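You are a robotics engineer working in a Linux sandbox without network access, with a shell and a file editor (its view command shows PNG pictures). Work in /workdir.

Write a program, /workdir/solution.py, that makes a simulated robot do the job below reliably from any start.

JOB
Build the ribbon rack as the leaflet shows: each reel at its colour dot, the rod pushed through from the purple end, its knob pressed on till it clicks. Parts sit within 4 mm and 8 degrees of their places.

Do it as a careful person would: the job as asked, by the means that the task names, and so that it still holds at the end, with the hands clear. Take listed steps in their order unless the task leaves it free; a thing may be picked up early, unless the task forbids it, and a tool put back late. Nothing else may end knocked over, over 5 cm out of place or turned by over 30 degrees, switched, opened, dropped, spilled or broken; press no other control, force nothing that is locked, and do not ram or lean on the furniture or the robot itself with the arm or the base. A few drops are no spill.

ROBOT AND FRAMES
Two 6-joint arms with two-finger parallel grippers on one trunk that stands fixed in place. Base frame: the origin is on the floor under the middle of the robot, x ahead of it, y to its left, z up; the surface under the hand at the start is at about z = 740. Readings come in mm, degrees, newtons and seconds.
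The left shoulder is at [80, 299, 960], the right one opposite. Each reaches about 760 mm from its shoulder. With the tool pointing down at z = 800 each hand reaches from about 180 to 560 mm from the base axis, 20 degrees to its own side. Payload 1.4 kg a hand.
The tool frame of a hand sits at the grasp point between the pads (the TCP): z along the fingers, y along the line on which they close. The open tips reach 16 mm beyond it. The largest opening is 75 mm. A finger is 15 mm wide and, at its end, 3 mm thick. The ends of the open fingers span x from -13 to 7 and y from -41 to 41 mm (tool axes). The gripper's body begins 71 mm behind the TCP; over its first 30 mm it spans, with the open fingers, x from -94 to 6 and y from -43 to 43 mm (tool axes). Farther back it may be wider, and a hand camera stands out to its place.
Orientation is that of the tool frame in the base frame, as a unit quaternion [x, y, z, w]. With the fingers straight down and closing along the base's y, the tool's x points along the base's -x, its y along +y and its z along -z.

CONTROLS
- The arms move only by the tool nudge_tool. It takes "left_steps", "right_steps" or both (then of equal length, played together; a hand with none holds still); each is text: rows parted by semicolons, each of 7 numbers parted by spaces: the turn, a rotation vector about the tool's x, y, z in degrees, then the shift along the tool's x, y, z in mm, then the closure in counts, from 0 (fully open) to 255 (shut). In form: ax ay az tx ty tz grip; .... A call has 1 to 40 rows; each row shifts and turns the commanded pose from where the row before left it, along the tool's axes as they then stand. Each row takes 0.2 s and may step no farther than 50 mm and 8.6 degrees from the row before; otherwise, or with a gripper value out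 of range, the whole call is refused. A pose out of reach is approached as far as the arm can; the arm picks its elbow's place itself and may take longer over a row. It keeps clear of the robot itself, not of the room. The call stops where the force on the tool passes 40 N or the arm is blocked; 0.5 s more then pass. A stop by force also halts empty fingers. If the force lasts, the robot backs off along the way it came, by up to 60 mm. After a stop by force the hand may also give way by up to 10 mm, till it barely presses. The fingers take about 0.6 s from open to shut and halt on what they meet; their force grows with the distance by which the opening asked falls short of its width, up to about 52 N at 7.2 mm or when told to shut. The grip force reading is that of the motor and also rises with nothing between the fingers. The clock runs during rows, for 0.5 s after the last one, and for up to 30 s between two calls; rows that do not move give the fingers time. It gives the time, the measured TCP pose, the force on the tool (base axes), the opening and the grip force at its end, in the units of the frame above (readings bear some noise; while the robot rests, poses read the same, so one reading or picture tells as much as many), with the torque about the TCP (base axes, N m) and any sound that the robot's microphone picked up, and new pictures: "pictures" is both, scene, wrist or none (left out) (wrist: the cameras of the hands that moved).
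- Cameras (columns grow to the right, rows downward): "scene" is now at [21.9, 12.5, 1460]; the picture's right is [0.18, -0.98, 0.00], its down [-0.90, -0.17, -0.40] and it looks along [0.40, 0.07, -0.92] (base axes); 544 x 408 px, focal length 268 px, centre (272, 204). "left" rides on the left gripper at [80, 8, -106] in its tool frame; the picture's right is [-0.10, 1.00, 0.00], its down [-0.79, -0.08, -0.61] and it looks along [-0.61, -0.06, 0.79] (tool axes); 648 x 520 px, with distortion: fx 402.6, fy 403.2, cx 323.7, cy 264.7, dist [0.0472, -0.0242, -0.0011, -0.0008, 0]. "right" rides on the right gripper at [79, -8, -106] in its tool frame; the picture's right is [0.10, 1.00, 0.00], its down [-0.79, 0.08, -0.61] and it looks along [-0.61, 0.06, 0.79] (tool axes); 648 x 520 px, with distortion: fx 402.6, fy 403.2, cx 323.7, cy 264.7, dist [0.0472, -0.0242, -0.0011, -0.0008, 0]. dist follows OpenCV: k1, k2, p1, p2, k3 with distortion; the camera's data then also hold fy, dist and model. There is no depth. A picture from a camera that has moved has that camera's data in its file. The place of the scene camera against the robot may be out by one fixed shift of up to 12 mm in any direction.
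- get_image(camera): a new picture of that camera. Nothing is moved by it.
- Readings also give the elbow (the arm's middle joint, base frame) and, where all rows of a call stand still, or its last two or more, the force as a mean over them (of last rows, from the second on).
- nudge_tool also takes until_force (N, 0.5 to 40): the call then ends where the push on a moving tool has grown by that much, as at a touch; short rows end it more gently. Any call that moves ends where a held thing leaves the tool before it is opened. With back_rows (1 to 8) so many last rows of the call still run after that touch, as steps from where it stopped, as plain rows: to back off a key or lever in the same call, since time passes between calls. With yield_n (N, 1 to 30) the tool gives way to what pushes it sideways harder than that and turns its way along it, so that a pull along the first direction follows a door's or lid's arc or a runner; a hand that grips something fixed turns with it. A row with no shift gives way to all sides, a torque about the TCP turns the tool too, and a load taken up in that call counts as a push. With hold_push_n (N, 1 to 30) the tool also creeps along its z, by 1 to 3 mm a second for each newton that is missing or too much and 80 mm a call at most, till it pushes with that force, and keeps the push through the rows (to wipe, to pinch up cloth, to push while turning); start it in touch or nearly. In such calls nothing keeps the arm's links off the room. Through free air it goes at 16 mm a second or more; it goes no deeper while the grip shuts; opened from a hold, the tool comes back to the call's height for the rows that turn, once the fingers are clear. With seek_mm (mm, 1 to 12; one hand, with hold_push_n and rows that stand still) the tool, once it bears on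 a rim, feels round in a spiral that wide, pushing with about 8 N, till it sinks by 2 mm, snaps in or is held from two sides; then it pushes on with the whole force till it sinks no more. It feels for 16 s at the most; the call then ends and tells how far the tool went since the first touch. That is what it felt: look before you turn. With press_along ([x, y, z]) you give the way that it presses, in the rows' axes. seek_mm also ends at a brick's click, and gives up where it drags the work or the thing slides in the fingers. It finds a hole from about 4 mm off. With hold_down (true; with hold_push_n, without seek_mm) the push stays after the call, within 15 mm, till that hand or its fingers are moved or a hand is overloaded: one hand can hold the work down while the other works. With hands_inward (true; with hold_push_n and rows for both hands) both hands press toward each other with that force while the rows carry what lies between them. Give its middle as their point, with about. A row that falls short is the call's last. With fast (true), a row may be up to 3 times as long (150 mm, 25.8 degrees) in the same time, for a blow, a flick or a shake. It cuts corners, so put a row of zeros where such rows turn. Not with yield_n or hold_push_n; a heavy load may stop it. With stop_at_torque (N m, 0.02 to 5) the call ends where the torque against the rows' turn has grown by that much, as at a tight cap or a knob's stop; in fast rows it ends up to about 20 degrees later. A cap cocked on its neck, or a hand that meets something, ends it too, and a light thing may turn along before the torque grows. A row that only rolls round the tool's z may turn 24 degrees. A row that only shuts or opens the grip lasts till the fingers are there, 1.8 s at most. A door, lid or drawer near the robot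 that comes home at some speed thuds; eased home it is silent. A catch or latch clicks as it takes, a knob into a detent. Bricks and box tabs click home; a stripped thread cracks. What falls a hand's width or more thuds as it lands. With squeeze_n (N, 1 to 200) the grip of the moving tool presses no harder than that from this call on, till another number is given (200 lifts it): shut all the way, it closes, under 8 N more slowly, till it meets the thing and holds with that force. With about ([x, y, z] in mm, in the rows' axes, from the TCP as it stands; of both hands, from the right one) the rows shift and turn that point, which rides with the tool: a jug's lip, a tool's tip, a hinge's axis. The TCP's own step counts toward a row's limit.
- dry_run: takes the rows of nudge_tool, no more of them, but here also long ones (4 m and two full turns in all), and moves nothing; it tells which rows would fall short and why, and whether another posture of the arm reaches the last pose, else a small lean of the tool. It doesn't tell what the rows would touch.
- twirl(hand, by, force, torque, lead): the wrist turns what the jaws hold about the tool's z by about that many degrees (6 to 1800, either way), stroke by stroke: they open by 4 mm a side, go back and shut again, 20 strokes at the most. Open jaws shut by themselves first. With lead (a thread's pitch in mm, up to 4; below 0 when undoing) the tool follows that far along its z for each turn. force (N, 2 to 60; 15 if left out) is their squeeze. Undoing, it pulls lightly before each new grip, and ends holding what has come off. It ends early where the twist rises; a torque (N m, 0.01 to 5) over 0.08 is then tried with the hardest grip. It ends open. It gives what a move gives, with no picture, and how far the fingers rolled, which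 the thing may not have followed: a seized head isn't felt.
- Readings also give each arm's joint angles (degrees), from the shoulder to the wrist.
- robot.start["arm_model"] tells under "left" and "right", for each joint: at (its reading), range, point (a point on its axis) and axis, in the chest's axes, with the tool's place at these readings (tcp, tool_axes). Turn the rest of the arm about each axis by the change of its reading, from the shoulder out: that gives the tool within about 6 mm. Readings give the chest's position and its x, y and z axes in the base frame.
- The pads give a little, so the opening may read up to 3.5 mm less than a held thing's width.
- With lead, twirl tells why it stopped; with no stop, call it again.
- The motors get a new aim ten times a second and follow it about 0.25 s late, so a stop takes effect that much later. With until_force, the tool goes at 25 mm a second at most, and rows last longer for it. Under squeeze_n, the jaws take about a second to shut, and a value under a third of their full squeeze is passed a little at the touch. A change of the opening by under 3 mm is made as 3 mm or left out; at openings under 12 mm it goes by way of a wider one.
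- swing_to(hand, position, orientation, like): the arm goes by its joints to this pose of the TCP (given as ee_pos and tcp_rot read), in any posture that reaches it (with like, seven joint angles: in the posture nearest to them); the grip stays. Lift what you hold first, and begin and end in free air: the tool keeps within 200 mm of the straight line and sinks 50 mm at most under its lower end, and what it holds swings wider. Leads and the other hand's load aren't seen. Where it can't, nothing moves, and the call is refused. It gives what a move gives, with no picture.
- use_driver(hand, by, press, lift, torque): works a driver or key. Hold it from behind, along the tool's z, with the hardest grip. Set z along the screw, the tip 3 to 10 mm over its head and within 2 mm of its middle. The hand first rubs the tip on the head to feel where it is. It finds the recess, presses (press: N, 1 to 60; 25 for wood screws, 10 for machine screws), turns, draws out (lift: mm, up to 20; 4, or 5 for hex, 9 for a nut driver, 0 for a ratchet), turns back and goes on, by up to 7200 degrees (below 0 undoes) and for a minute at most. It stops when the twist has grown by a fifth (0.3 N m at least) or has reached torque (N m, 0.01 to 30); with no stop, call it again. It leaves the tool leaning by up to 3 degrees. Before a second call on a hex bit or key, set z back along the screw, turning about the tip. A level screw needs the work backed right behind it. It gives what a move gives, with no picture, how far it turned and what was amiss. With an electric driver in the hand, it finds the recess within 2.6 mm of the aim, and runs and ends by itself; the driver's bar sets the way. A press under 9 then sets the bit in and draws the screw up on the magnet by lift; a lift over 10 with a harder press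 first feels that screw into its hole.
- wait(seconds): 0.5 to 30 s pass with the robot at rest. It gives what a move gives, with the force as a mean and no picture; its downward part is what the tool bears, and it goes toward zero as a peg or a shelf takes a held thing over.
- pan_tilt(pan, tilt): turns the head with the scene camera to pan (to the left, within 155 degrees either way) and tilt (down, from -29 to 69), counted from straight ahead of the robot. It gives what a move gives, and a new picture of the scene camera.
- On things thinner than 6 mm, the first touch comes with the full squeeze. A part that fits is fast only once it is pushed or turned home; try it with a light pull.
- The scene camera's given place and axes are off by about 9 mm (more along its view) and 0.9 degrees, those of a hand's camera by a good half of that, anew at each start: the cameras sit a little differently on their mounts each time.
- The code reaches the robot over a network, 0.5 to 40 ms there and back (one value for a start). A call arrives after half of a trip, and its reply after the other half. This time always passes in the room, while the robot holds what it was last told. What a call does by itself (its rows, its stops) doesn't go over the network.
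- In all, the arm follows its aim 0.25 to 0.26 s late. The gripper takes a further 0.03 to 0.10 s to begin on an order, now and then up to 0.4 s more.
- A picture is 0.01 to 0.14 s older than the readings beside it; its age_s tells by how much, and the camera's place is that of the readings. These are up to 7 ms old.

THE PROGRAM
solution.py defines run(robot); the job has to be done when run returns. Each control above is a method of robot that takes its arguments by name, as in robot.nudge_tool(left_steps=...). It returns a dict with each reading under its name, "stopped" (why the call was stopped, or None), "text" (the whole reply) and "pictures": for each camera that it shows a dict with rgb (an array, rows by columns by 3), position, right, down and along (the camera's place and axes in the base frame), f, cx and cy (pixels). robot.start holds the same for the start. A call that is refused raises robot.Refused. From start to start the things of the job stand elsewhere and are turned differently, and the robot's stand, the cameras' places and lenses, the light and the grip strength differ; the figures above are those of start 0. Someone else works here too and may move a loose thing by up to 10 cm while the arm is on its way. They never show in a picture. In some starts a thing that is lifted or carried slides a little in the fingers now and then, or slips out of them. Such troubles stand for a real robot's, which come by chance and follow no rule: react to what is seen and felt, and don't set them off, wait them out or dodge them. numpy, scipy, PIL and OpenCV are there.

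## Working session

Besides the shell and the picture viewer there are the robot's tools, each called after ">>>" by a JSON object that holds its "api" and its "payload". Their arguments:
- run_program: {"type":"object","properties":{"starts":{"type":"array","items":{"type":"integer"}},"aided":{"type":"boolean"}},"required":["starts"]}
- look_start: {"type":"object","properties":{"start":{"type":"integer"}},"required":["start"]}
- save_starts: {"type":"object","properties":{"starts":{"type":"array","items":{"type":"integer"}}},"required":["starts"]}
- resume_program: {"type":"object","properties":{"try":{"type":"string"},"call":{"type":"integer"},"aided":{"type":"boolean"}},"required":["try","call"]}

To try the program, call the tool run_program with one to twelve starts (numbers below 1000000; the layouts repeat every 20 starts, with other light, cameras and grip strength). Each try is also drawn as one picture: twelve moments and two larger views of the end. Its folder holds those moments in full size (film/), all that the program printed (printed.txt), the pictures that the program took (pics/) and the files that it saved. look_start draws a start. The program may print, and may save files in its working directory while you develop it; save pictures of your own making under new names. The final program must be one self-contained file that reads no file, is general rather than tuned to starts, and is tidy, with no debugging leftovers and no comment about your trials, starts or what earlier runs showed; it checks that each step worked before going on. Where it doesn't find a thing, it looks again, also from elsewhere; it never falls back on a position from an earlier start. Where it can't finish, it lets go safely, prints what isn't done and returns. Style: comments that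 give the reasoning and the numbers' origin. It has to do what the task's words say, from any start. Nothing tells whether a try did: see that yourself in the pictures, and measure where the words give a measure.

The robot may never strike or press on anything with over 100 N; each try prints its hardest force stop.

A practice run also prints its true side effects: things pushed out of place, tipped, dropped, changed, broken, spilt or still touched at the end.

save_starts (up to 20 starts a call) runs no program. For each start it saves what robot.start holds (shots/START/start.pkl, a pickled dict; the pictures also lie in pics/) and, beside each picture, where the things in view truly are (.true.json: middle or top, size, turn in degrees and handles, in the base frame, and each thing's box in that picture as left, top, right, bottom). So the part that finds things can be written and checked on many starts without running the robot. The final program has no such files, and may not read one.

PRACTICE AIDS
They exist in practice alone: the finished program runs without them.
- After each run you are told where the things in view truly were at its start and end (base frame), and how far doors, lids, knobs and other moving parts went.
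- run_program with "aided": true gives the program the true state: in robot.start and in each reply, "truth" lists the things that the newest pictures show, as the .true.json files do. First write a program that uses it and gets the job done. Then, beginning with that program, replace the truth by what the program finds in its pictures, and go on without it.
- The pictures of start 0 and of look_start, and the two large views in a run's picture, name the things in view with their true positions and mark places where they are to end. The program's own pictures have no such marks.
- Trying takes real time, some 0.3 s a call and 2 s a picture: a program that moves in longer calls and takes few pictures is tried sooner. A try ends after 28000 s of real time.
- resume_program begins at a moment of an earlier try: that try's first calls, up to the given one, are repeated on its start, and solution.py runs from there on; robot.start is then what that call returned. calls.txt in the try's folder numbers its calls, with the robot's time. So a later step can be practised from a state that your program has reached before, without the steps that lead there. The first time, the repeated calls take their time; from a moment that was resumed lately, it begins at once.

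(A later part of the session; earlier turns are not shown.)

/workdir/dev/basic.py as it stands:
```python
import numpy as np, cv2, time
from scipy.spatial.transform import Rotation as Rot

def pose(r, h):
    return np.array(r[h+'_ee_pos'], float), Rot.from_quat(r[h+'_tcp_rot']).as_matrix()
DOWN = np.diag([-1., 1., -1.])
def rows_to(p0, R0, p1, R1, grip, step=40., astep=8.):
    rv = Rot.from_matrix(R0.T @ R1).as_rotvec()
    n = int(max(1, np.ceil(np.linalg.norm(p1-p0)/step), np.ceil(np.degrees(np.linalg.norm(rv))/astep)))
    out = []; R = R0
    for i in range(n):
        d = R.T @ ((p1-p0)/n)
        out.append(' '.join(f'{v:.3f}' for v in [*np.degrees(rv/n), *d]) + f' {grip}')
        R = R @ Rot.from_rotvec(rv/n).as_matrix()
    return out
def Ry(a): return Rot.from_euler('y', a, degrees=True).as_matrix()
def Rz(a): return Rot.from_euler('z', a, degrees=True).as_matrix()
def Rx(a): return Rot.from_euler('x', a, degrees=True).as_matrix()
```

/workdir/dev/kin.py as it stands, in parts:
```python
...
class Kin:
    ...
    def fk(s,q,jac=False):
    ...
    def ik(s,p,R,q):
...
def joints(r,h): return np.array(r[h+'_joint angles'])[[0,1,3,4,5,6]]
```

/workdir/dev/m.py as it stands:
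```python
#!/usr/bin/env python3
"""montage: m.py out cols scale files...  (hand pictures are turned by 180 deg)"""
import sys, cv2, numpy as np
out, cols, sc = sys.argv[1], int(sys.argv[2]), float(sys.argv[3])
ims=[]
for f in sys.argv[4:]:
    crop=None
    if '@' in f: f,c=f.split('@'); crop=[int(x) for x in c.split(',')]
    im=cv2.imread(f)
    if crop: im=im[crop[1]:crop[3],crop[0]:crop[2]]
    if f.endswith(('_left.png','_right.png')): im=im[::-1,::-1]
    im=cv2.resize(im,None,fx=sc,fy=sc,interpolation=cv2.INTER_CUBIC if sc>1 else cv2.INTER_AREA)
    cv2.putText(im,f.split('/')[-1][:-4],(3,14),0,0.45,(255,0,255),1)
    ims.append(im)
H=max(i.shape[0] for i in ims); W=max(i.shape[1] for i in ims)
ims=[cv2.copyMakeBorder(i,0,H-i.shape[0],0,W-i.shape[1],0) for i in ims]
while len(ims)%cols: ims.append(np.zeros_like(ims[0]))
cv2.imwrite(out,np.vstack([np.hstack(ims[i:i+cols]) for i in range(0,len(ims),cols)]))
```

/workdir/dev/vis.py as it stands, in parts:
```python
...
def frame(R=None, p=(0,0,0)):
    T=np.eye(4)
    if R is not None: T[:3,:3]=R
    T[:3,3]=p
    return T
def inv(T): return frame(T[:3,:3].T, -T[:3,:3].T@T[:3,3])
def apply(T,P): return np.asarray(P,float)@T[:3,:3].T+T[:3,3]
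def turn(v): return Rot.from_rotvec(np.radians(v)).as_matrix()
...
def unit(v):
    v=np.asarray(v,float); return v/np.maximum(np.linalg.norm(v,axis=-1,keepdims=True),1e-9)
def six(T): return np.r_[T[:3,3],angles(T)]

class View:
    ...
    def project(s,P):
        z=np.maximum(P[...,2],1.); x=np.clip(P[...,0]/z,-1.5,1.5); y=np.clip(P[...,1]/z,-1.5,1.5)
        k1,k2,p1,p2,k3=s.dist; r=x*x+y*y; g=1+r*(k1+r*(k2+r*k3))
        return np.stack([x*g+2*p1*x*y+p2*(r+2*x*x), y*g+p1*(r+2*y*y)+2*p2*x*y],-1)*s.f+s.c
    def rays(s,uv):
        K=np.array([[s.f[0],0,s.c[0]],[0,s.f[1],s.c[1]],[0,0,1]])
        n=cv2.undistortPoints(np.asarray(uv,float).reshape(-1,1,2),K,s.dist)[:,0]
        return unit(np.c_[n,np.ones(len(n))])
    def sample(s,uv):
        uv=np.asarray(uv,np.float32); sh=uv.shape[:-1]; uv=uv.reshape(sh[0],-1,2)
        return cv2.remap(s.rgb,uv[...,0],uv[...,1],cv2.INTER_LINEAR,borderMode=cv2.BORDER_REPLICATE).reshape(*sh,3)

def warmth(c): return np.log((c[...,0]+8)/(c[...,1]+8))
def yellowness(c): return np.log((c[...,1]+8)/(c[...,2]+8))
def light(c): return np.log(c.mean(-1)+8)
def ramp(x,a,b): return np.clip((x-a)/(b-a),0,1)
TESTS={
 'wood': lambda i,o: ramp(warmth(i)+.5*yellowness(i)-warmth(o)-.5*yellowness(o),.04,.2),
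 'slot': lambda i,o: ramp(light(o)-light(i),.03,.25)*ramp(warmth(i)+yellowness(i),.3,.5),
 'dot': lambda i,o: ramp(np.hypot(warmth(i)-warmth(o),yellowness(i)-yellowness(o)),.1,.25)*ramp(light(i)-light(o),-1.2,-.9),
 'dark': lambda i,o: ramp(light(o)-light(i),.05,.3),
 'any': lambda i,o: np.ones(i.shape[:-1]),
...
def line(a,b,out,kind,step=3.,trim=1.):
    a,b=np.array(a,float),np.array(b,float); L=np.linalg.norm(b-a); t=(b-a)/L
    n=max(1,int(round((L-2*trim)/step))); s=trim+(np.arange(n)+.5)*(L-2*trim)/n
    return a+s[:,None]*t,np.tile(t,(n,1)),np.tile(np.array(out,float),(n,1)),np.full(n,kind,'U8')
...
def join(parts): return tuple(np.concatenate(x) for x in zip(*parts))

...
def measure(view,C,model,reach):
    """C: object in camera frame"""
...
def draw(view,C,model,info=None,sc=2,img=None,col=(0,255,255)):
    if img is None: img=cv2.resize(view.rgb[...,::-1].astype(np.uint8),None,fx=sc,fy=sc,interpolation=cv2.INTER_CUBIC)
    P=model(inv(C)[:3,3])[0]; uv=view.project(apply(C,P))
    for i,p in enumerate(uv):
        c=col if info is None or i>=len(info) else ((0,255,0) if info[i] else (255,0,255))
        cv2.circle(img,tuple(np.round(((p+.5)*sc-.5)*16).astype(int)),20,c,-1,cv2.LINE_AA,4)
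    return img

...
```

View /workdir/pics/a.png

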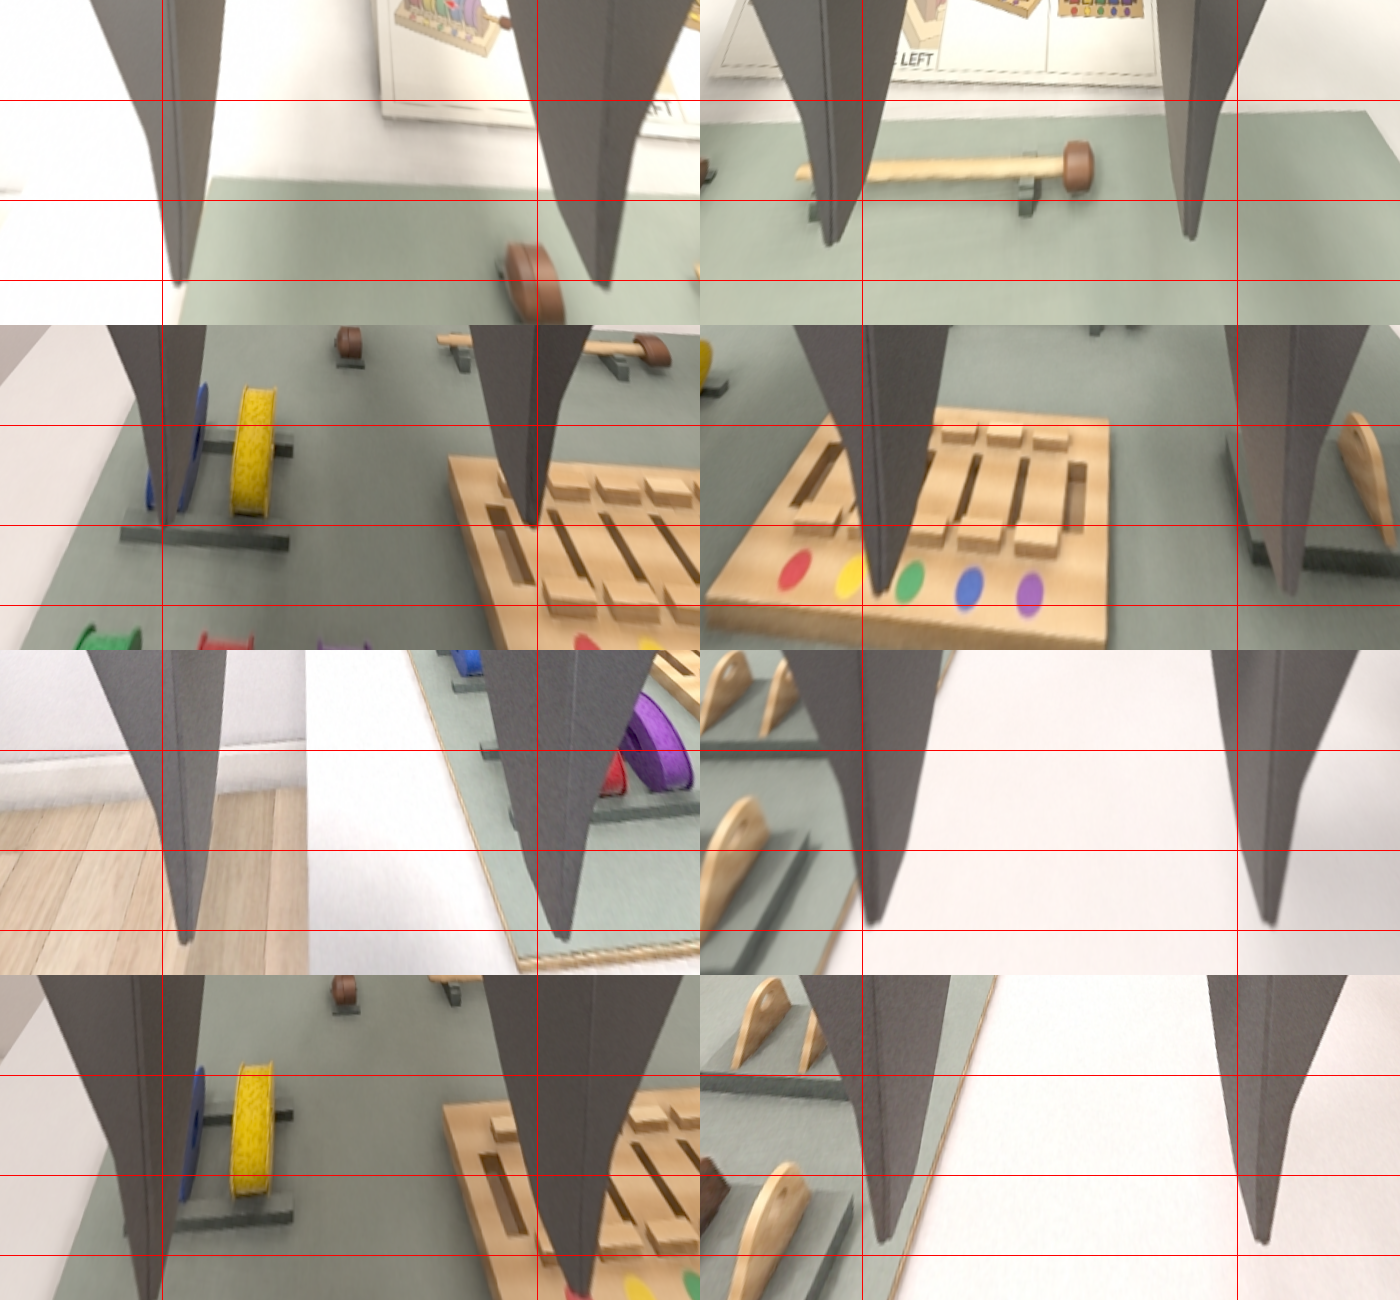

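```bash
cd /workdir && cat > dev/bundle.py <<'EOF'
from vis import *
def bundle(items, mk, prm, free, sigma, reaches=(4,3,2,2), psig=5., verbose=True):
    """items: dicts with view, C (object in camera), optional prior, kw.  mk(prm,**kw)->model. Joint fit of poses and shape."""
    p0=dict(prm)
    for reach in reaches:
        for rep in range(2):
            nf=len(free); S=np.eye(nf)/psig**2; g=np.array([(prm[k]-p0[k]) for k in free])/psig**2; st=[]; allr=[]
            for it in items:
                v,C=it['view'],it['C']; kw=it.get('kw',{}); eye=inv(C)[:3,3]
                P,e,n,w,ins,kind=measure(v,C,mk(prm,**kw),reach)
                res=lambda C,P: np.sum((v.project(apply(C,P))-e)*n,1)
                r=res(C,P); w=w/(1+(r/(reach/3))**2)**2
                A=np.array([(res(C@frame(turn(x[3:]),x[:3]),P)-r)/.01 for x in np.eye(6)*.01]).T
                B=[]
                for k in free:
                    for d in (1e-3,-1e-3):
                        P2=mk({**prm,k:prm[k]+d},**kw)(eye)[0]
                        if P2.shape==P.shape: break
                    B.append((res(C,P2)-r)/d)
                B=np.array(B).T.reshape(len(r),nf)
                sg=np.array(it.get('sigma',sigma),float); pr=it.get('prior',C)
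                if 'at' in it: # prior is about the camera
                    f=lambda C: six(C@inv(pr))/sg
                else: f=lambda C: six(inv(pr)@C)/sg
                e0=f(C); Jp=np.array([(f(C@frame(turn(x[3:]),x[:3]))-e0)/.01 for x in np.eye(6)*.01]).T
                H=A.T@(A*w[:,None])+Jp.T@Jp; b=A.T@(w*r)+Jp.T@e0; W=A.T@(B*w[:,None]); Hi=np.linalg.inv(H)
                S+=B.T@(B*w[:,None])-W.T@Hi@W; g+=B.T@(w*r)-W.T@Hi@b; st.append((Hi,b,W))
                it['good']=(np.abs(r)<1)&(w>.1); it['r']=r; allr.append(r[it['good']])
            dp=-np.linalg.solve(S,g) if nf else np.zeros(0)
            for k,d in zip(free,dp): prm[k]+=d
            for it,(Hi,b,W) in zip(items,st):
                x=-Hi@(b+W@dp); it['C']=it['C']@frame(turn(x[3:]),x[:3])
    if verbose:
        sd=np.sqrt(np.diag(np.linalg.inv(S)))
        print('rms %.2f'%np.sqrt(np.mean(np.concatenate(allr)**2)),'good',[round(float(it['good'].mean()),2) for it in items][:12])
        print(', '.join('%s=%.2f(%.2f)'%(k,prm[k],s) for k,s in zip(free,sd)))
    return prm
def mont(ims,cols,out='pics/a.png'):
    H=max(i.shape[0] for i in ims); W=max(i.shape[1] for i in ims)
    ims=[cv2.copyMakeBorder(np.ascontiguousarray(i),0,H-i.shape[0],0,W-i.shape[1],0) for i in ims]
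    while len(ims)%cols: ims.append(np.zeros_like(ims[0]))
    cv2.imwrite(out,np.vstack([np.hstack(ims[i:i+cols]) for i in range(0,len(ims),cols)]))
EOF
cat > dev/t5.py <<'EOF'
import pickle,sys,time; sys.path.insert(0,'dev')
from basic import pose; from bundle import *
np.set_printoptions(suppress=True,linewidth=200,precision=2)
TESTS['finger']=lambda i,o: ramp(np.hypot(warmth(i),yellowness(i)),.3,.15)*ramp(light(i),5.,4.7)*ramp(light(o)-light(i)+2*np.hypot(warmth(i)-warmth(o),yellowness(i)-yellowness(o)),.05,.5)
st=pickle.load(open(f'shots/2/start.pkl','rb')); v=View(st['pictures']['right']); p,R=pose(st,'right'); C=inv(frame(R,p))@v.T
C[:3,3]+=[0,4.5,0]
m=v.rgb.mean(-1)<130
for row in range(228,440,12):
    e=np.flatnonzero(np.diff(m[row].astype(int)))+.5
    d=v.rays(np.c_[e,np.full(len(e),row)])@C[:3,:3].T if len(e) else []
    if len(e)>=2:
        a=C[:3,3]+d[0]*(6.5-C[0,3])/d[0][0]; b=C[:3,3]+d[1]*(-37.5-C[1,3])/d[1][1]
        print(row,e[:2],a,b)
EOF
python3 dev/t5.py
```

```text
228 [174.5 203.5] [  6.5  -43.23   1.25] [ -0.04 -37.5   12.39]
240 [163.5 203.5] [  6.5  -44.46  -5.59] [ -4.08 -37.5   10.95]
252 [152.5 202.5] [  6.5  -45.59 -11.85] [ -7.36 -37.5    8.33]
264 [136.5 201.5] [  6.5  -47.88 -17.77] [-10.65 -37.5    5.73]
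276 [119.5 199.5] [  6.5  -50.21 -23.24] [-13.05 -37.5    2.05]
288 [102.5 197.5] [  6.5  -52.36 -28.27] [-15.41 -37.5   -1.54]
300 [ 85.5 195.5] [  6.5  -54.34 -32.92] [-17.73 -37.5   -5.05]
312 [ 68.5 193.5] [  6.5  -56.17 -37.23] [-20.01 -37.5   -8.48]
324 [ 51.5 191.5] [  6.5  -57.87 -41.22] [-22.26 -37.5  -11.83]
336 [ 35.5 189.5] [  6.5  -59.26 -44.93] [-24.47 -37.5  -15.11]
348 [ 18.5 187.5] [  6.5  -60.75 -48.42] [-26.64 -37.5  -18.32]
360 [  5.5 185.5] [  6.5  -61.42 -51.63] [-28.78 -37.5  -21.46]
372 [183.5 394.5] [  6.5  -25.92 -52.1 ] [ 186.89  -37.5  -190.25]
384 [181.5 414.5] [  6.5  -25.51 -55.04] [ 170.87  -37.5  -174.09]
396 [178.5 415.5] [  6.5  -25.3  -57.84] [ 172.01  -37.5  -171.08]
408 [176.5 416.5] [  6.5  -24.92 -60.47] [ 173.12  -37.5  -168.17]
420 [174.5 416.5] [  6.5  -24.56 -62.98] [ 174.95  -37.5  -165.8 ]
432 [200.5 416.5] [  6.5  -19.21 -65.1 ] [ 176.76  -37.5  -163.48]
```

```bash
cd /workdir && cat > dev/t5.py <<'EOF'
import pickle,sys,time; sys.path.insert(0,'dev')
from basic import pose; from bundle import *
np.set_printoptions(suppress=True,linewidth=200,precision=2)
TESTS['finger']=lambda i,o: ramp(np.hypot(warmth(i),yellowness(i)),.35,.2)*ramp(light(i),5.1,4.8)*ramp(np.abs(light(o)-light(i))+2*np.hypot(warmth(i)-warmth(o),yellowness(i)-yellowness(o)),.05,.4)
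prm=dict(x=6.5,y0=3.,z0=14.,y1=8.6,z1=-14.,y2=21.5,xi0=-4.,zi0=11.,xi1=-10.6,zi1=5.7,xi2=-35.,yi2=0.,tz=15.5)
def mk(p,w=75.):
    def model(eye):
        parts=[]
        for s in (1,-1):
            q=lambda x,y,z:[x,s*(w/2+y),z]
            parts.append(line(q(p['x'],p['y0'],p['z0']),q(p['x'],p['y1'],p['z1']),s*Y,'finger',2))
            parts.append(line(q(p['x'],p['y1'],p['z1']),q(p['x'],p['y2'],-45),s*Y,'finger',2))
            if w>30:
                parts.append(line(q(p['xi0'],0,p['zi0']),q(p['xi1'],0,p['zi1']),-s*Y,'finger',2))
                parts.append(line(q(p['xi1'],0,p['zi1']),q(p['xi2'],p['yi2'],-30),-s*Y,'finger',3))
            parts.append(line(q(p['x'],.7,p['tz']),q(p['x'],2.3,p['tz']),Z,'finger',.4,0))
        return join(parts)
    return model
def search(v,C,model):
    P,t,o,kind=model(inv(C)[:3,3]); Pc=apply(C,P); uv=v.project(Pc)
    n=v.project(apply(C,P+.2*t))-uv; n=unit(np.c_[n[:,1],-n[:,0]]); n*=np.sign(np.sum(n*(v.project(apply(C,P+.2*o))-uv),1))[:,None]
    g=np.stack(np.meshgrid(np.arange(-13,13.1,.8),np.arange(-13,13.1,.8),np.arange(-12,12.1,1.5)),-1).reshape(-1,3)
    uv=v.project(Pc[None]+g[:,None])
    sc=TESTS['finger'](v.sample(uv-2.5*n),v.sample(uv+2.5*n)).sum(1)
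    return frame(None,g[sc.argmax()])@C
items=[]
for s in range(20):
    st=pickle.load(open(f'shots/{s}/start.pkl','rb'))
    for h in ('left','right'):
        v=View(st['pictures'][h]); p,R=pose(st,h); C0=inv(v.T)@frame(R,p)
        items.append(dict(view=v,C=search(v,C0,mk(prm)),prior=C0,at=1,s=s,h=h))
bundle(items,mk,prm,[],[3,3,3,.4,.4,.4],(8,5))
bundle(items,mk,prm,[k for k in prm if k not in('x',)],[3,3,3,.4,.4,.4],(5,4,3,2))
E=np.array([six(it['C']@inv(it['prior'])) for it in items]); print(E.mean(0),E.std(0),np.abs(E).max(0))
print(np.array([it['good'].mean() for it in items]))
print(E[:2])
o=np.argsort([it['good'].mean() for it in items])
mont([draw(items[i]['view'],items[i]['C'],mk(prm),items[i]['good'],1.3)[::-1,::-1][:440] for i in [0,*o[:3]]],2)
pickle.dump(prm,open('dev/finger.pkl','wb'))
EOF
time python3 dev/t5.py
```

```text
rms 0.42 good [0.76, 0.79, 0.84, 0.85, 0.77, 0.89, 0.82, 0.91, 0.88, 0.75, 0.86, 0.89]

rms 0.17 good [1.0, 0.99, 0.97, 0.92, 0.99, 0.99, 0.95, 1.0, 0.94, 0.95, 0.99, 0.97]
y0=2.73(0.88), z0=13.95(4.92), y1=7.32(0.12), z1=-12.10(0.54), y2=21.03(0.28), xi0=-6.49(3.37), zi0=13.26(3.71), xi1=-17.21(0.60), zi1=1.44(0.90), xi2=-45.45(0.75), yi2=1.88(0.16), tz=14.71(0.55)
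[-0.89  0.07  0.14 -0.01 -0.07 -0.01] [3.45 3.78 5.98 0.25 0.26 0.31] [ 7.71  8.3  13.26  0.63  0.62  0.69]
[1.   0.99 0.97 0.92 0.99 0.99 0.95 1.   0.94 0.95 0.99 0.97 1.   0.99 1.   0.93 0.99 0.93 1.   1.   0.99 0.97 0.97 0.98 0.97 0.99 0.95 0.97 0.95 0.98 0.96 0.94 0.97 0.99 0.94 0.95 0.98 0.99 1.
 1.  ]
[[-6.87  0.59 -9.32  0.09 -0.21  0.19]
 [ 7.71  3.13  6.63 -0.11  0.37 -0.41]]
real	0m25.319s
user	0m21.475s
sys	0m4.932s
```

View /workdir/pics/a.png

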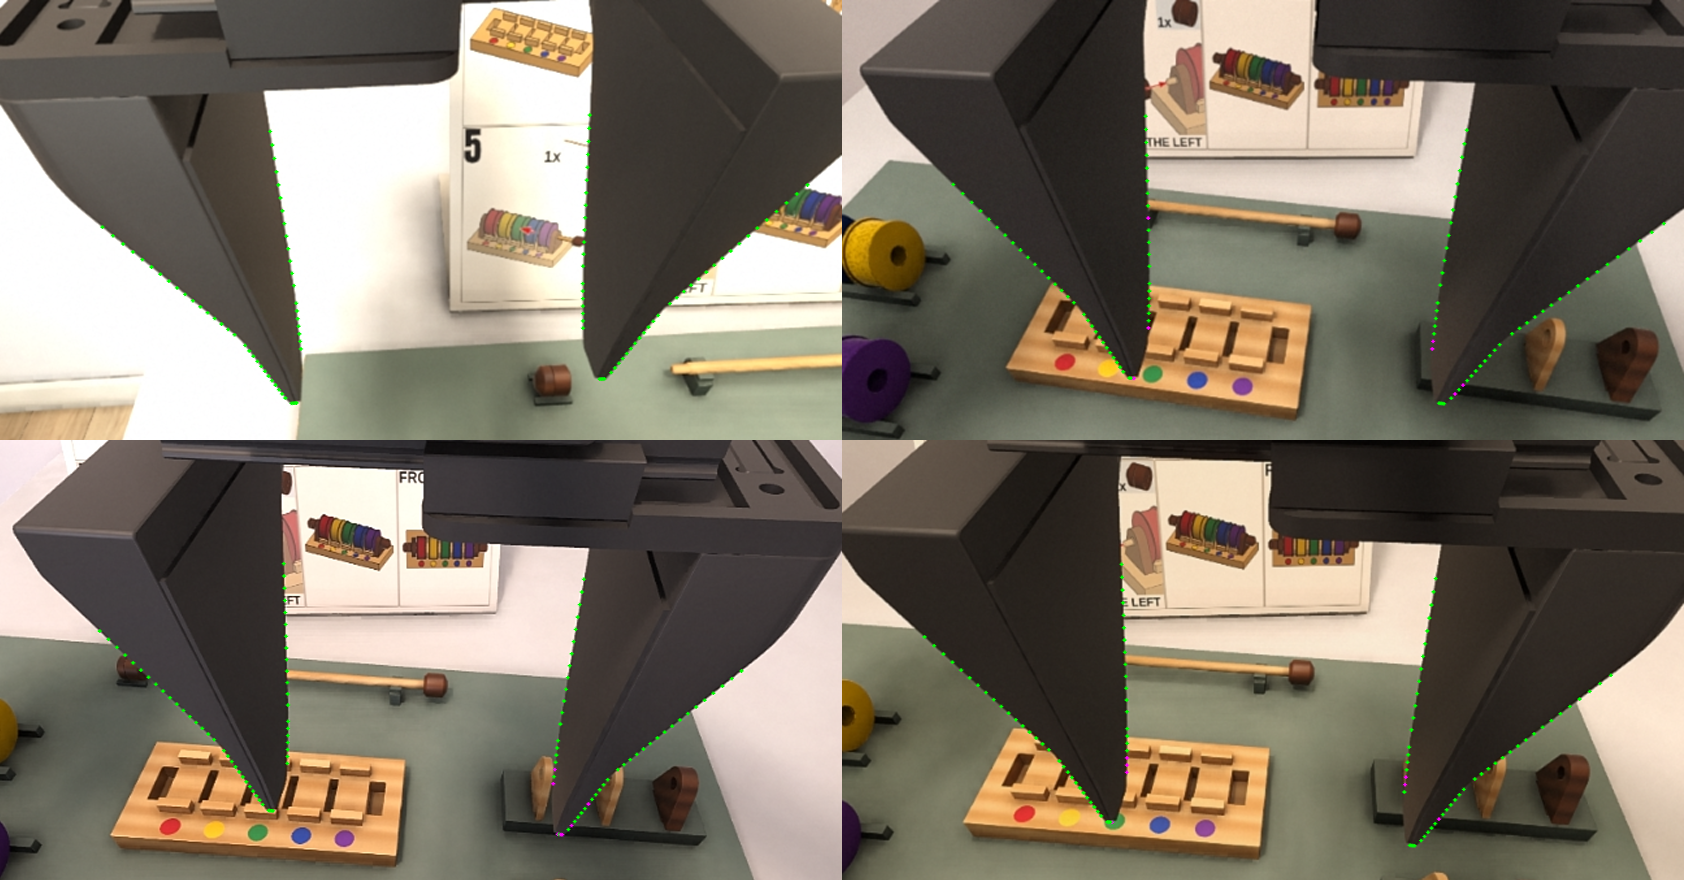

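```bash
cd /workdir && cat > dev/models.py <<'EOF'
from bundle import *
TESTS['finger']=lambda i,o: ramp(np.hypot(warmth(i),yellowness(i)),.35,.2)*ramp(light(i),5.1,4.8)*ramp(np.abs(light(o)-light(i))+2*np.hypot(warmth(i)-warmth(o),yellowness(i)-yellowness(o)),.05,.4)
FP=dict(x=6.5,y0=2.73,z0=13.95,y1=7.32,z1=-12.1,y2=21.03,xi0=-6.49,zi0=13.26,xi1=-17.21,zi1=1.44,xi2=-45.45,yi2=1.88,tz=14.71)
def mkf(p,w=75.):
    def model(eye):
        parts=[]
        for s in (1,-1):
            q=lambda x,y,z:[x,s*(w/2+y),z]
            parts.append(line(q(p['x'],p['y0'],p['z0']),q(p['x'],p['y1'],p['z1']),s*Y,'finger',2))
            parts.append(line(q(p['x'],p['y1'],p['z1']),q(p['x'],p['y2'],-45),s*Y,'finger',2))
            if w>30:
                parts.append(line(q(p['xi0'],0,p['zi0']),q(p['xi1'],0,p['zi1']),-s*Y,'finger',2))
                parts.append(line(q(p['xi1'],0,p['zi1']),q(p['xi2'],p['yi2'],-30),-s*Y,'finger',3))
            parts.append(line(q(p['x'],.7,p['tz']),q(p['x'],2.3,p['tz']),Z,'finger',.4,0))
        return join(parts)
    return model
def search(v,C,model,span=(13,13,12),step=(.8,.8,1.5)):
    P,t,o,kind=model(inv(C)[:3,3]); Pc=apply(C,P); uv=v.project(Pc)
    n=v.project(apply(C,P+.2*t))-uv; n=unit(np.c_[n[:,1],-n[:,0]]); n*=np.sign(np.sum(n*(v.project(apply(C,P+.2*o))-uv),1))[:,None]
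    g=np.stack(np.meshgrid(*[np.arange(-a,a+.01,b) for a,b in zip(span,step)]),-1).reshape(-1,3)
    uv=v.project(Pc[None]+g[:,None]); I,O=v.sample(uv-2.5*n),v.sample(uv+2.5*n)
    sc=sum(TESTS[k](I[:,kind==k],O[:,kind==k]).sum(1) for k in set(kind))
    return frame(None,g[sc.argmax()])@C
def arc(c,r,a0,a1,n,kind,sign=1):
    a=a0+(np.arange(n)+.5)*(a1-a0)/n; o=np.outer(np.cos(a),X)+np.outer(np.sin(a),Z)
    return np.array(c)+r*o,np.outer(-np.sin(a),X)+np.outer(np.cos(a),Z),sign*o,np.full(n,kind,'U8')
PP=dict(H=40.,r=12.,zh=28.,rh=5.5,rhe=5.5,w=23.,z0=0.,tw=15.,L=14.,td=6.,te=12.)
def mkp(p,thick=False,tab=False):
    t=(p['te'] if thick else p['td'])/2; rh=p['rhe'] if thick else p['rh']
    c=np.array([0,0,p['H']-p['r']]); d=np.array([p['w'],0,p['z0']])-c
    a=np.arctan2(d[2],d[0])+np.arccos(p['r']/np.linalg.norm(d))
    parts=[arc(c,p['r'],a,np.pi-a,14,'wood')]
    for s in (1,-1):
        o=np.array([s*np.cos(a),0,np.sin(a)])
        parts.append(line([s*p['w'],0,p['z0']],c+p['r']*o,o,'wood',2.5))
        parts.append(line([s*p['w'],0,0],[s*p['tw'],0,0],-Z,'wood',2))
        if tab: parts.append(line([s*p['tw'],0,-2],[s*p['tw'],0,-p['L']+1],s*X,'wood',2))
    parts.append(line([-p['tw']+1,0,-p['L']*tab],[p['tw']-1,0,-p['L']*tab],-Z,'wood',2.5))
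    P,T,O,K=join(parts)
    def model(eye):
        s=np.sign(eye[1]); seen=np.sum((eye-P)*O,1)>0
        out=[(P+np.outer(np.where(seen,-s,s),t*Y),T,O+np.outer(np.where(seen,-s,s),Y),K)]
        if abs(eye[1])>.5*np.linalg.norm(eye): out.append(arc([0,s*t,p['zh']],rh,0,2*np.pi,16,'any'))
        return join(out)
    return model
EOF
cat > dev/t6.py <<'EOF'
import pickle,sys,time; sys.path.insert(0,'dev')
from basic import pose; from models import *
np.set_printoptions(suppress=True,linewidth=200,precision=2)
log=pickle.load(open('runs/005_start0/log.pkl','rb'))
M={}
for i in [8,17,20,23,14,28,30,32,34]:
    h=log[i][1]; r=log[i][4]; v=View(r['pictures'][h]); p,R=pose(r,h); C0=inv(v.T)@frame(R,p); m=mkf(FP,r[h+'_gripper_width'])
    it=dict(view=v,C=search(v,C0,m),prior=C0,at=1,kw=dict(w=r[h+'_gripper_width']))
    bundle([it],mkf,FP,[],[3.5,3.5,6,.3,.3,.3],(5,3,2),verbose=False)
    print(h,r[h+'_gripper_width'],six(it['C']@inv(C0)),it['good'].mean())
items=[]
for i,ps in {1:[(328,-170,0),(228,-270,0),(228,-170,0)],3:[(228,-270,0),(328,-270,1),(228,-220,1)],4:[(228,-270,0),(328,-270,1)],0:[(328,-170,0),(328,-220,0),(328,-270,1)]}.items():
    v=View(log[i][4]['pictures']['right'])
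    for x,y,th in ps:
        C0=inv(v.T)@frame(None,[x,y,764]); 
        items.append(dict(view=v,C=search(v,C0,mkp(PP,th),(18,18,14),(1,1,2)),prior=C0,kw=dict(thick=th),i=i))
bundle(items,mkp,PP,[],[20,20,20,2,2,2],(8,5))
bundle(items,mkp,PP,['H','r','zh','rh','rhe','z0','td','te'],[20,20,20,2,2,2],(5,4,3,2))
ims={}
for it in items: ims[it['i']]=draw(it['view'],it['C'],mkp(PP,**it['kw']),it['good'],2,ims.get(it['i']))
mont([ims[1][::-1,::-1][380:,450:],ims[3][::-1,::-1][380:800,:800]],2)
EOF
time python3 dev/t6.py
```

```text
right 75.0 [ 7.74  3.15  6.24 -0.05  0.18 -0.38] 0.9811320754716981
right 75.0 [ 7.9   3.01  6.48 -0.15  0.21 -0.3 ] 0.9716981132075472
right 37.0 [ 7.39  3.03  5.89 -0.07  0.34 -0.27] 0.8867924528301887
right 0.0 [ 7.93  4.05 11.79 -0.26  0.07 -0.07] 0.8484848484848485
left 75.0 [-7.85  0.94 -9.58  0.09 -0.05  0.17] 0.9811320754716981
left 56.1 [-7.08  0.7  -9.24  0.09 -0.07  0.28] 0.9905660377358491
left 37.0 [-6.87  0.91 -9.7   0.13 -0.11  0.18] 0.9905660377358491
left 18.9 [ -6.83   1.   -11.7    0.1    0.01   0.21] 1.0
left 0.0 [-7.98  0.95  1.72 -0.01  0.03  0.18] 0.8787878787878788
rms 0.44 good [0.93, 0.76, 0.78, 0.83, 0.6, 0.68, 0.81, 0.58, 0.95, 0.96, 0.38]

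rms 0.26 good [0.93, 0.81, 0.93, 0.96, 0.82, 0.9, 0.86, 0.72, 0.89, 0.91, 0.43]
H=40.56(1.05), r=12.60(0.35), zh=28.05(0.74), rh=5.63(0.16), rhe=4.51(0.15), z0=-1.46(1.75), td=5.50(0.25), te=11.21(0.63)
real	0m9.455s
user	0m7.782s
sys	0m2.214s
```

View /workdir/pics/a.png

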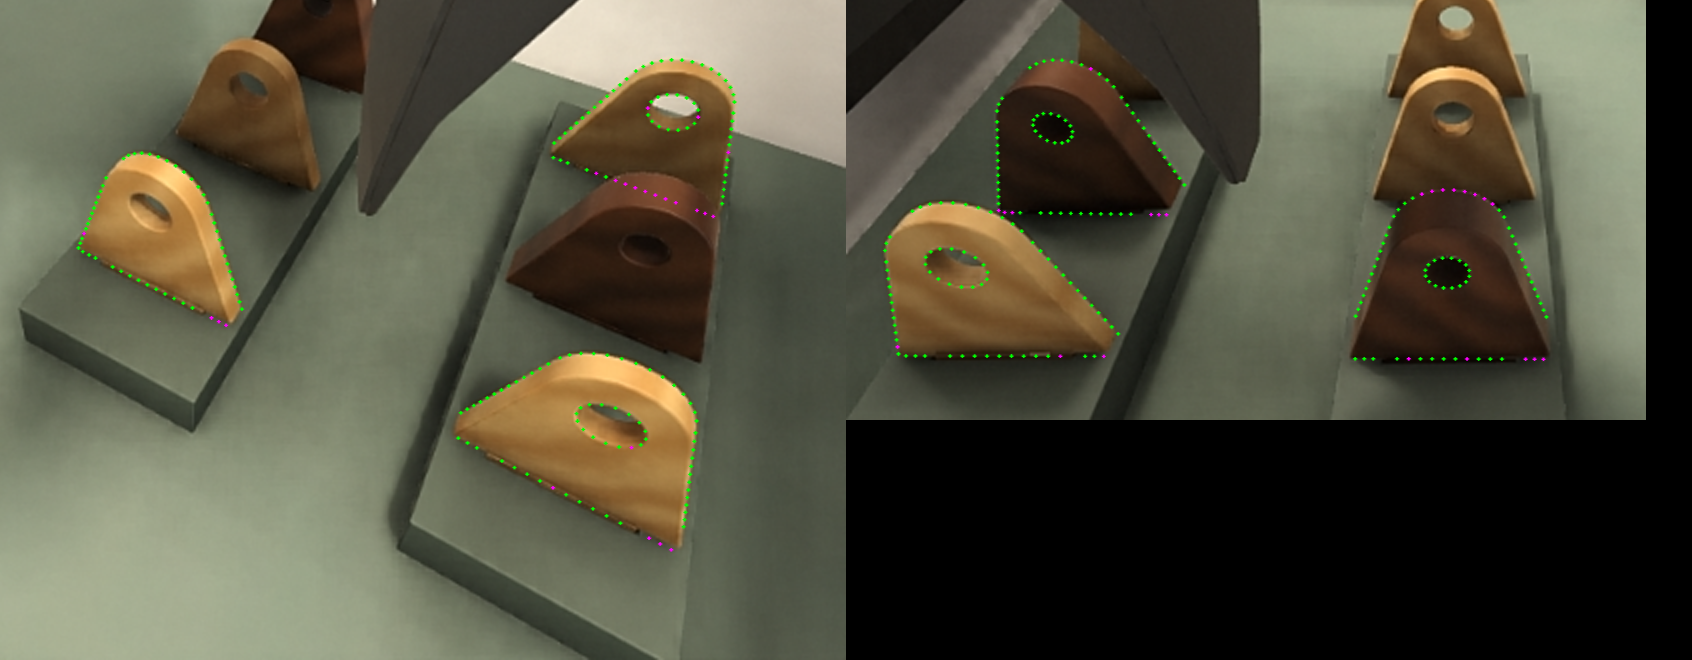

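```bash
cd /workdir && cat > dev/t7.py <<'EOF'
import pickle,sys,time; sys.path.insert(0,'dev')
from basic import *; from kin import *
np.set_printoptions(suppress=True,linewidth=200,precision=0)
st=pickle.load(open('shots/0/start.pkl','rb')); K={h:Kin(st,h) for h in ('left','right')}
def ok(h,p,R,m=4):
    k=K[h]; s=1 if h=='right' else -1
    q0=np.array([np.degrees(np.arctan2(p[1]+300*s,p[0]-60))*s,45,70,60,90,0])
    q=k.ik(np.array(p,float),R,q0); q[5]=(q[5]+180)%360-180; p1,R1=k.fk(q)
    return np.linalg.norm(p1-p)<.5 and np.abs(R1-R).max()<.01 and np.all(q>k.rng[:,0]+m) and np.all(q<k.rng[:,1]-m) and q[2]>25,q
def rng(h,p,f,ts=range(-30,71,5)):
    t=[t for t in ts if ok(h,p,f(t))[0]]
    return (t[0],t[-1]) if t else None
if __name__=='__main__':
  for bx,by in [(309,35),(309,85),(409,85),(459,85),(509,35),(509,85)]:
    print('base',bx,by)
    for h in ('right','left'):
        print('  plate',h,[rng(h,[bx+4,by+y,815],lambda t:Ry(-t)@DOWN) for y in (81,47,16,-16,-47,-81)])
    print('  pick R',[rng('right',[bx+x,by+y,800],lambda t:Ry(-t)@DOWN) for x,y in [(-81,-205),(-81,-305),(19,-205),(19,-305)]])
    for yaw in (90,-90):
        print('  reel L yaw',yaw,[rng('left',[bx+x,by+y,810],lambda t:Ry(-t)@Rz(yaw)@DOWN) for x,y in [(4,62),(4,-62),(-71,180),(-71,280),(34,230),(34,280),(134,158),(4,110)]])
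        print('  rod R yaw',yaw,[rng('right',[bx+x,by+y,z],lambda t:Ry(-t)@Rz(yaw)@DOWN) for x,y,z in [(134,-121,770),(4,-300,800),(4,-200,800),(4,-98,800)]])
EOF
time python3 dev/t7.py
```

```text
base 309 35
  plate right [(-5, 70), (-10, 70), (-20, 70), (-25, 70), (-25, 70), (-30, 70)]
  plate left [(-30, 70), (-30, 70), (-30, 70), (-25, 70), (-25, 70), (-20, 70)]
  pick R [(-30, 45), (-30, 25), (-30, 65), (-30, 45)]
  reel L yaw 90 [(-30, -30), None, (-30, 20), (-30, 20), (-30, 40), (-30, 45), (-20, 65), (-30, 0)]
  rod R yaw 90 [(-15, 70), (-30, 40), (-30, 70), (-30, 70)]
  reel L yaw -90 [(-30, 70), (-20, 70), (-30, 40), (-30, 20), (-30, 45), (-30, 40), (-20, 70), (-30, 70)]
  rod R yaw -90 [(-20, 65), (-30, 30), (-30, 20), None]
base 309 85
  plate right [(15, 70), (0, 70), (-5, 70), (-15, 70), (-20, 70), (-25, 70)]
  plate left [(-30, 60), (-30, 70), (-30, 70), (-30, 70), (-30, 70), (-25, 70)]
  pick R [(-30, 70), (-30, 30), (-30, 70), (-30, 50)]
  reel L yaw 90 [(-30, 0), None, (-30, 20), (-30, 35), (-30, 45), (-30, 55), (-20, 60), (-30, 35)]
  rod R yaw 90 [(-10, 70), (-30, 55), (-30, 70), (-30, 70)]
  reel L yaw -90 [(-30, 70), (-30, 70), (-30, 25), (-30, 20), (-30, 40), (-30, 40), (-20, 65), (-30, 65)]
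  rod R yaw -90 [(65, 70), (-30, 35), (-30, -20), None]
base 409 85
  plate right [(35, 70), (25, 70), (15, 70), (10, 70), (0, 70), (-5, 70)]
  plate left [(-20, 70), (-15, 70), (-15, 70), (-15, 70), (-10, 70), (-5, 70)]
  pick R [(-30, 70), (-30, 50), (-15, 70), (-20, 70)]
  reel L yaw 90 [(-25, 65), (70, 70), (-30, 40), (-30, 55), (-20, 65), (-20, 65), (-5, 70), (-25, 60)]
  rod R yaw 90 [(15, 70), (-25, 65), (-20, 70), (-10, 70)]
  reel L yaw -90 [(-20, 70), (-10, 70), (-30, 45), (-30, 40), (-20, 65), (-20, 65), (-5, 70), (-25, 65)]
  rod R yaw -90 [(45, 70), (-30, 60), (-25, 65), (70, 70)]
base 459 85
  plate right [(45, 70), (35, 70), (30, 70), (20, 70), (15, 70), (5, 70)]
  plate left [(-10, 70), (-10, 70), (-5, 70), (-5, 70), (0, 70), (5, 70)]
  pick R [(-25, 70), (-30, 65), (-5, 70), (-10, 70)]
  reel L yaw 90 [(-20, 70), (65, 70), (-30, 55), (-30, 60), (-15, 70), (-15, 70), (5, 70), (-20, 65)]
  rod R yaw 90 [(25, 70), (-20, 70), (-10, 70), (0, 70)]
  reel L yaw -90 [(-15, 70), (0, 70), (-30, 60), (-30, 55), (-15, 70), (-15, 70), (5, 70), (-15, 70)]
  rod R yaw -90 [(15, 70), (-20, 65), (-15, 70), (65, 70)]
base 509 35
  plate right [(40, 70), (35, 70), (25, 70), (20, 70), (15, 70), (10, 70)]
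  plate left [(5, 70), (5, 70), (10, 70), (15, 70), (20, 70), (25, 70)]
  pick R [(-20, 70), (-20, 65), (5, 70), (0, 70)]
  reel L yaw 90 [(-5, 70), (65, 70), (-25, 60), (-25, 65), (-5, 70), (-5, 70), (15, 70), (-10, 70)]
  rod R yaw 90 [(30, 70), (-10, 70), (-5, 70), (5, 70)]
  reel L yaw -90 [(0, 70), (20, 70), (-20, 65), (-25, 60), (-5, 70), (-5, 70), (20, 70), (-5, 70)]
  rod R yaw -90 [(20, 70), (-10, 70), (-10, 70), (-5, 70)]
base 509 85
  plate right [(55, 70), (45, 70), (40, 70), (30, 70), (25, 70), (20, 70)]
  plate left [(0, 70), (0, 70), (5, 70), (10, 70), (15, 70), (20, 70)]
  pick R [(-15, 70), (-20, 70), (5, 70), (0, 70)]
  reel L yaw 90 [(-10, 70), (55, 70), (-25, 60), (-20, 65), (-5, 70), (-5, 70), (15, 70), (-10, 70)]
  rod R yaw 90 [(40, 70), (-10, 70), (-5, 70), (15, 70)]
  reel L yaw -90 [(-5, 70), (10, 70), (-20, 65), (-25, 60), (-5, 70), (-5, 70), (20, 70), (-10, 70)]
  rod R yaw -90 [(25, 70), (-10, 70), (-10, 70), (55, 70)]
real	0m19.359s
user	0m19.414s
sys	0m0.120s
```

```bash
cd /workdir
cat > dev/t8.py <<'EOF'
import pickle,sys,time; sys.path.insert(0,'dev')
from kin import *; from basic import pose
np.set_printoptions(suppress=True,linewidth=200,precision=1)
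st=pickle.load(open('shots/0/start.pkl','rb')); K=Kin(st,'right')
log=pickle.load(open('runs/004_start0/log.pkl','rb'))
for tag,h,p,R,r in log[1:20]+log[39:58]:
    print(tag[0],'%.1f'%tag[1][tag[0]],joints(r,h)-tag[1],pose(r,h)[0]-p,r['right_wrist_force'],r['time'])
EOF
python3 dev/t8.py
```

```text
0 46.9 [ 0.2 -0.2 -0.8  0.3  0.3  0.4] [1.5 2.9 3.7] [-1.4, -1.1, 0.4] 2.4
0 46.4 [ 0.4 -0.2 -0.8  0.2  0.3  0.4] [0.1 4.1 4. ] [1.6, 1.5, 0.8] 3.1
0 45.9 [ 0.6 -0.2 -0.1  0.1  0.3  0.4] [-2.6  3.   1.4] [0.0, 0.6, 0.6] 3.9
0 45.4 [ 0.5 -0.2 -0.1  0.3  0.3  0.3] [-2.7  1.9  1.6] [-1.2, 0.0, 0.0] 4.5
0 44.9 [ 0.5 -0.2  0.   0.   0.3  0.3] [-2.4  2.   0.8] [-1.8, -1.7, -0.1] 5.3
0 44.4 [ 0.3 -0.2 -0.1  0.   0.3  0.2] [-1.   1.6  1.6] [0.5, 0.8, 0.3] 6.0
0 43.9 [ 0.5 -0.2 -0.2  0.4  0.3  0.2] [-2.4  2.   1.7] [-1.1, -0.6, -0.6] 6.7
0 43.4 [ 0.4 -0.2 -0.2  0.2  0.3  0.2] [-1.5  1.9  1.5] [-2.9, -1.9, -0.7] 7.4
0 42.9 [ 0.3 -0.  -0.9  0.5  0.3  0.1] [-0.   2.5  2.7] [-2.6, -1.5, 0.0] 8.1
0 42.4 [ 0.3 -0.  -0.8  0.5  0.3  0.1] [0.  2.8 2.8] [0.4, 0.0, 0.1] 8.8
0 42.9 [ 0.1 -0.  -0.9  0.5  0.3  0.1] [1.6 1.6 2.9] [1.3, 0.9, 0.1] 9.5
0 43.4 [-0.2 -0.  -0.7  0.4  0.3  0.1] [ 2.7 -0.1  2.1] [0.8, 0.1, 0.8] 10.2
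0 43.9 [-0.2 -0.  -0.6  0.4  0.3  0.1] [ 2.7 -0.3  2. ] [0.7, 0.1, 1.2] 11.0
0 44.4 [-0.2 -0.  -0.7  0.4  0.3  0.1] [ 2.5 -0.5  1.8] [0.0, 0.6, 1.1] 11.7
0 44.9 [-0.2  0.1 -0.7  0.4  0.3  0.1] [ 2.5 -0.3  2. ] [0.6, 0.0, 0.7] 12.4
0 45.4 [-0.2 -0.  -0.4  0.4  0.3  0.1] [ 1.7 -1.1  1.2] [1.7, 1.7, -0.1] 13.1
0 45.9 [-0.4  0.1  0.  -0.2  0.2  0.1] [ 2.8 -1.5 -0.8] [0.7, 0.3, 0.5] 13.8
0 46.4 [-0.2  0.1  0.  -0.3  0.2 -0. ] [ 2.2 -0.6 -0.7] [0.8, 0.0, 0.3] 14.5
0 44.4 [ 0.4 -0.  -0.1  0.1  0.2 -0. ] [-2.1  1.3 -0.2] [0.2, 0.8, 0.3] 15.2
2 65.4 [-0.1  0.6 -0.3  0.1  0.2 -0.1] [ 0.3 -0.4 -3.5] [1.7, 0.3, -0.4] 29.4
2 64.9 [-0.1  0.7 -0.5  0.6  0.2 -0.1] [-0.6 -1.5 -2.7] [-1.7, -1.1, -0.3] 30.2
2 64.4 [ 0.   0.6  0.  -0.1  0.2 -0.1] [-0.8 -1.  -4.8] [0.7, 2.1, -0.4] 30.9
2 63.9 [ 0.1  0.6  0.3  0.   0.2 -0.1] [-2.  -1.9 -5.5] [0.5, 0.4, -0.4] 31.6
2 63.4 [ 0.   0.6  0.3  0.1  0.2 -0.1] [-2.3 -2.2 -5.6] [1.0, -0.2, -0.7] 32.3
2 62.9 [ 0.   0.6  0.1  0.2  0.2 -0.1] [-1.8 -1.8 -5.1] [-0.7, -2.2, -0.3] 33.0
2 62.4 [ 0.1  0.6  0.5  0.1  0.2 -0. ] [-3.1 -2.5 -6. ] [0.5, 0.6, 0.2] 33.7
2 61.9 [ 0.1  0.6 -0.1  0.3  0.2 -0. ] [-1.7 -1.1 -3.5] [1.6, 1.4, -0.2] 34.4
2 61.4 [ 0.1  0.6  0.2  0.3  0.2 -0. ] [-2.6 -2.1 -4.5] [0.5, 0.1, -0.2] 35.1
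2 60.9 [ 0.2  0.5  0.   0.2  0.2 -0. ] [-2.  -1.  -4.1] [1.1, 1.9, -0.7] 35.8
2 61.4 [ 0.   0.5 -0.4  0.   0.2 -0.1] [ 0.6  0.1 -2.9] [1.9, 1.8, 0.4] 36.5
2 61.9 [ 0.1  0.5 -0.2 -0.1  0.2 -0. ] [ 0.4  0.7 -3.5] [1.8, 0.7, 1.3] 37.3
2 62.4 [ 0.1  0.5 -0.3 -0.1  0.2 -0. ] [ 0.4  0.6 -3.4] [0.8, 1.7, 0.6] 38.0
2 62.9 [ 0.   0.6 -0.8  0.   0.2 -0.1] [ 1.8  1.4 -1.9] [0.4, 0.4, -0.5] 38.7
2 63.4 [ 0.   0.6  0.  -0.3  0.2 -0.1] [ 0.1 -0.2 -4.8] [-0.6, -0.4, -1.0] 39.4
2 63.9 [ 0.1  0.6 -0.3 -0.3  0.2 -0. ] [ 0.8  1.6 -3.7] [0.2, -0.1, -0.1] 40.1
2 64.4 [ 0.1  0.5 -0.3 -0.3  0.2 -0.1] [ 1.   1.5 -3.3] [1.2, 1.2, 0.3] 40.8
2 64.9 [ 0.1  0.5 -0.1 -0.3  0.2 -0. ] [-0.1  0.5 -3.9] [1.0, 0.7, 1.0] 41.5
2 62.9 [ 0.1  0.5  0.8 -0.2  0.2 -0.1] [-3.1 -2.9 -6.4] [1.1, 1.8, -1.2] 42.3
```

```bash
cd /workdir && cat dev/basic.py dev/kin.py > solution.py && cat >> solution.py <<'EOF'
import pickle
def run(robot):
    r = robot.start
    log=[]
    cmd={h:pose(r,h) for h in ('left','right')}
    K={h:Kin(r,h) for h in cmd}
    def go(h, p, R, pics='wrist', grip=0, tag=''):
        nonlocal r
        p0, R0 = cmd[h]
        p=np.array(p,float)
        r = robot.nudge_tool(**{h+'_steps': ';'.join(rows_to(p0, R0, p, R, grip))}, pictures=pics)
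        cmd[h]=(p,R)
        if 'out of reach' in r['text'] or r['stopped']:
            print(len(log), r['stopped'], [l[50:] for l in r['text'].split('\n') if 'reach' in l]); cmd[h]=pose(r,h)
        log.append((tag,h,p,R,dict(r)))
    b=[np.array(t['centre']) for t in r['truth'] if t['name']=='end plate'][0]
    B=np.array([b[0]+81,b[1]+255,766.])
    rng=np.random.default_rng(1)
    for h,s in (('right',1),('left',-1)):
        o='left' if h=='right' else 'right'
        go(o,[280,350*s,920],DOWN,'none')
        go(h,[300,-250*s,920],DOWN,'none')
        n=0
        while n<20:
            yaw=rng.uniform(-25,100)*s; R=Ry(-rng.uniform(-10,30))@Rx(rng.uniform(-10,10))@Rz(yaw)@DOWN
            d=R@np.array([-.4,0,.92]); dist=rng.uniform(220,330)
            p=B+[0,rng.uniform(-30,30),0]-d*dist-R@[80,0,-106]
            if p[2]<815 or p[0]>B[0]+60: continue
            q=K[h].ik(p,R,[30,45,70,60,90,0]); p1,R1=K[h].fk(q)
            if np.linalg.norm(p1-p)>.5 or np.any(q<K[h].rng[:,0]+12) or np.any(q>K[h].rng[:,1]-6) or q[2]<25: continue
            go(h,p,R); n+=1
    pickle.dump((B,robot.start,log),open('log.pkl','wb'))
EOF
```

```text
(no output)
```

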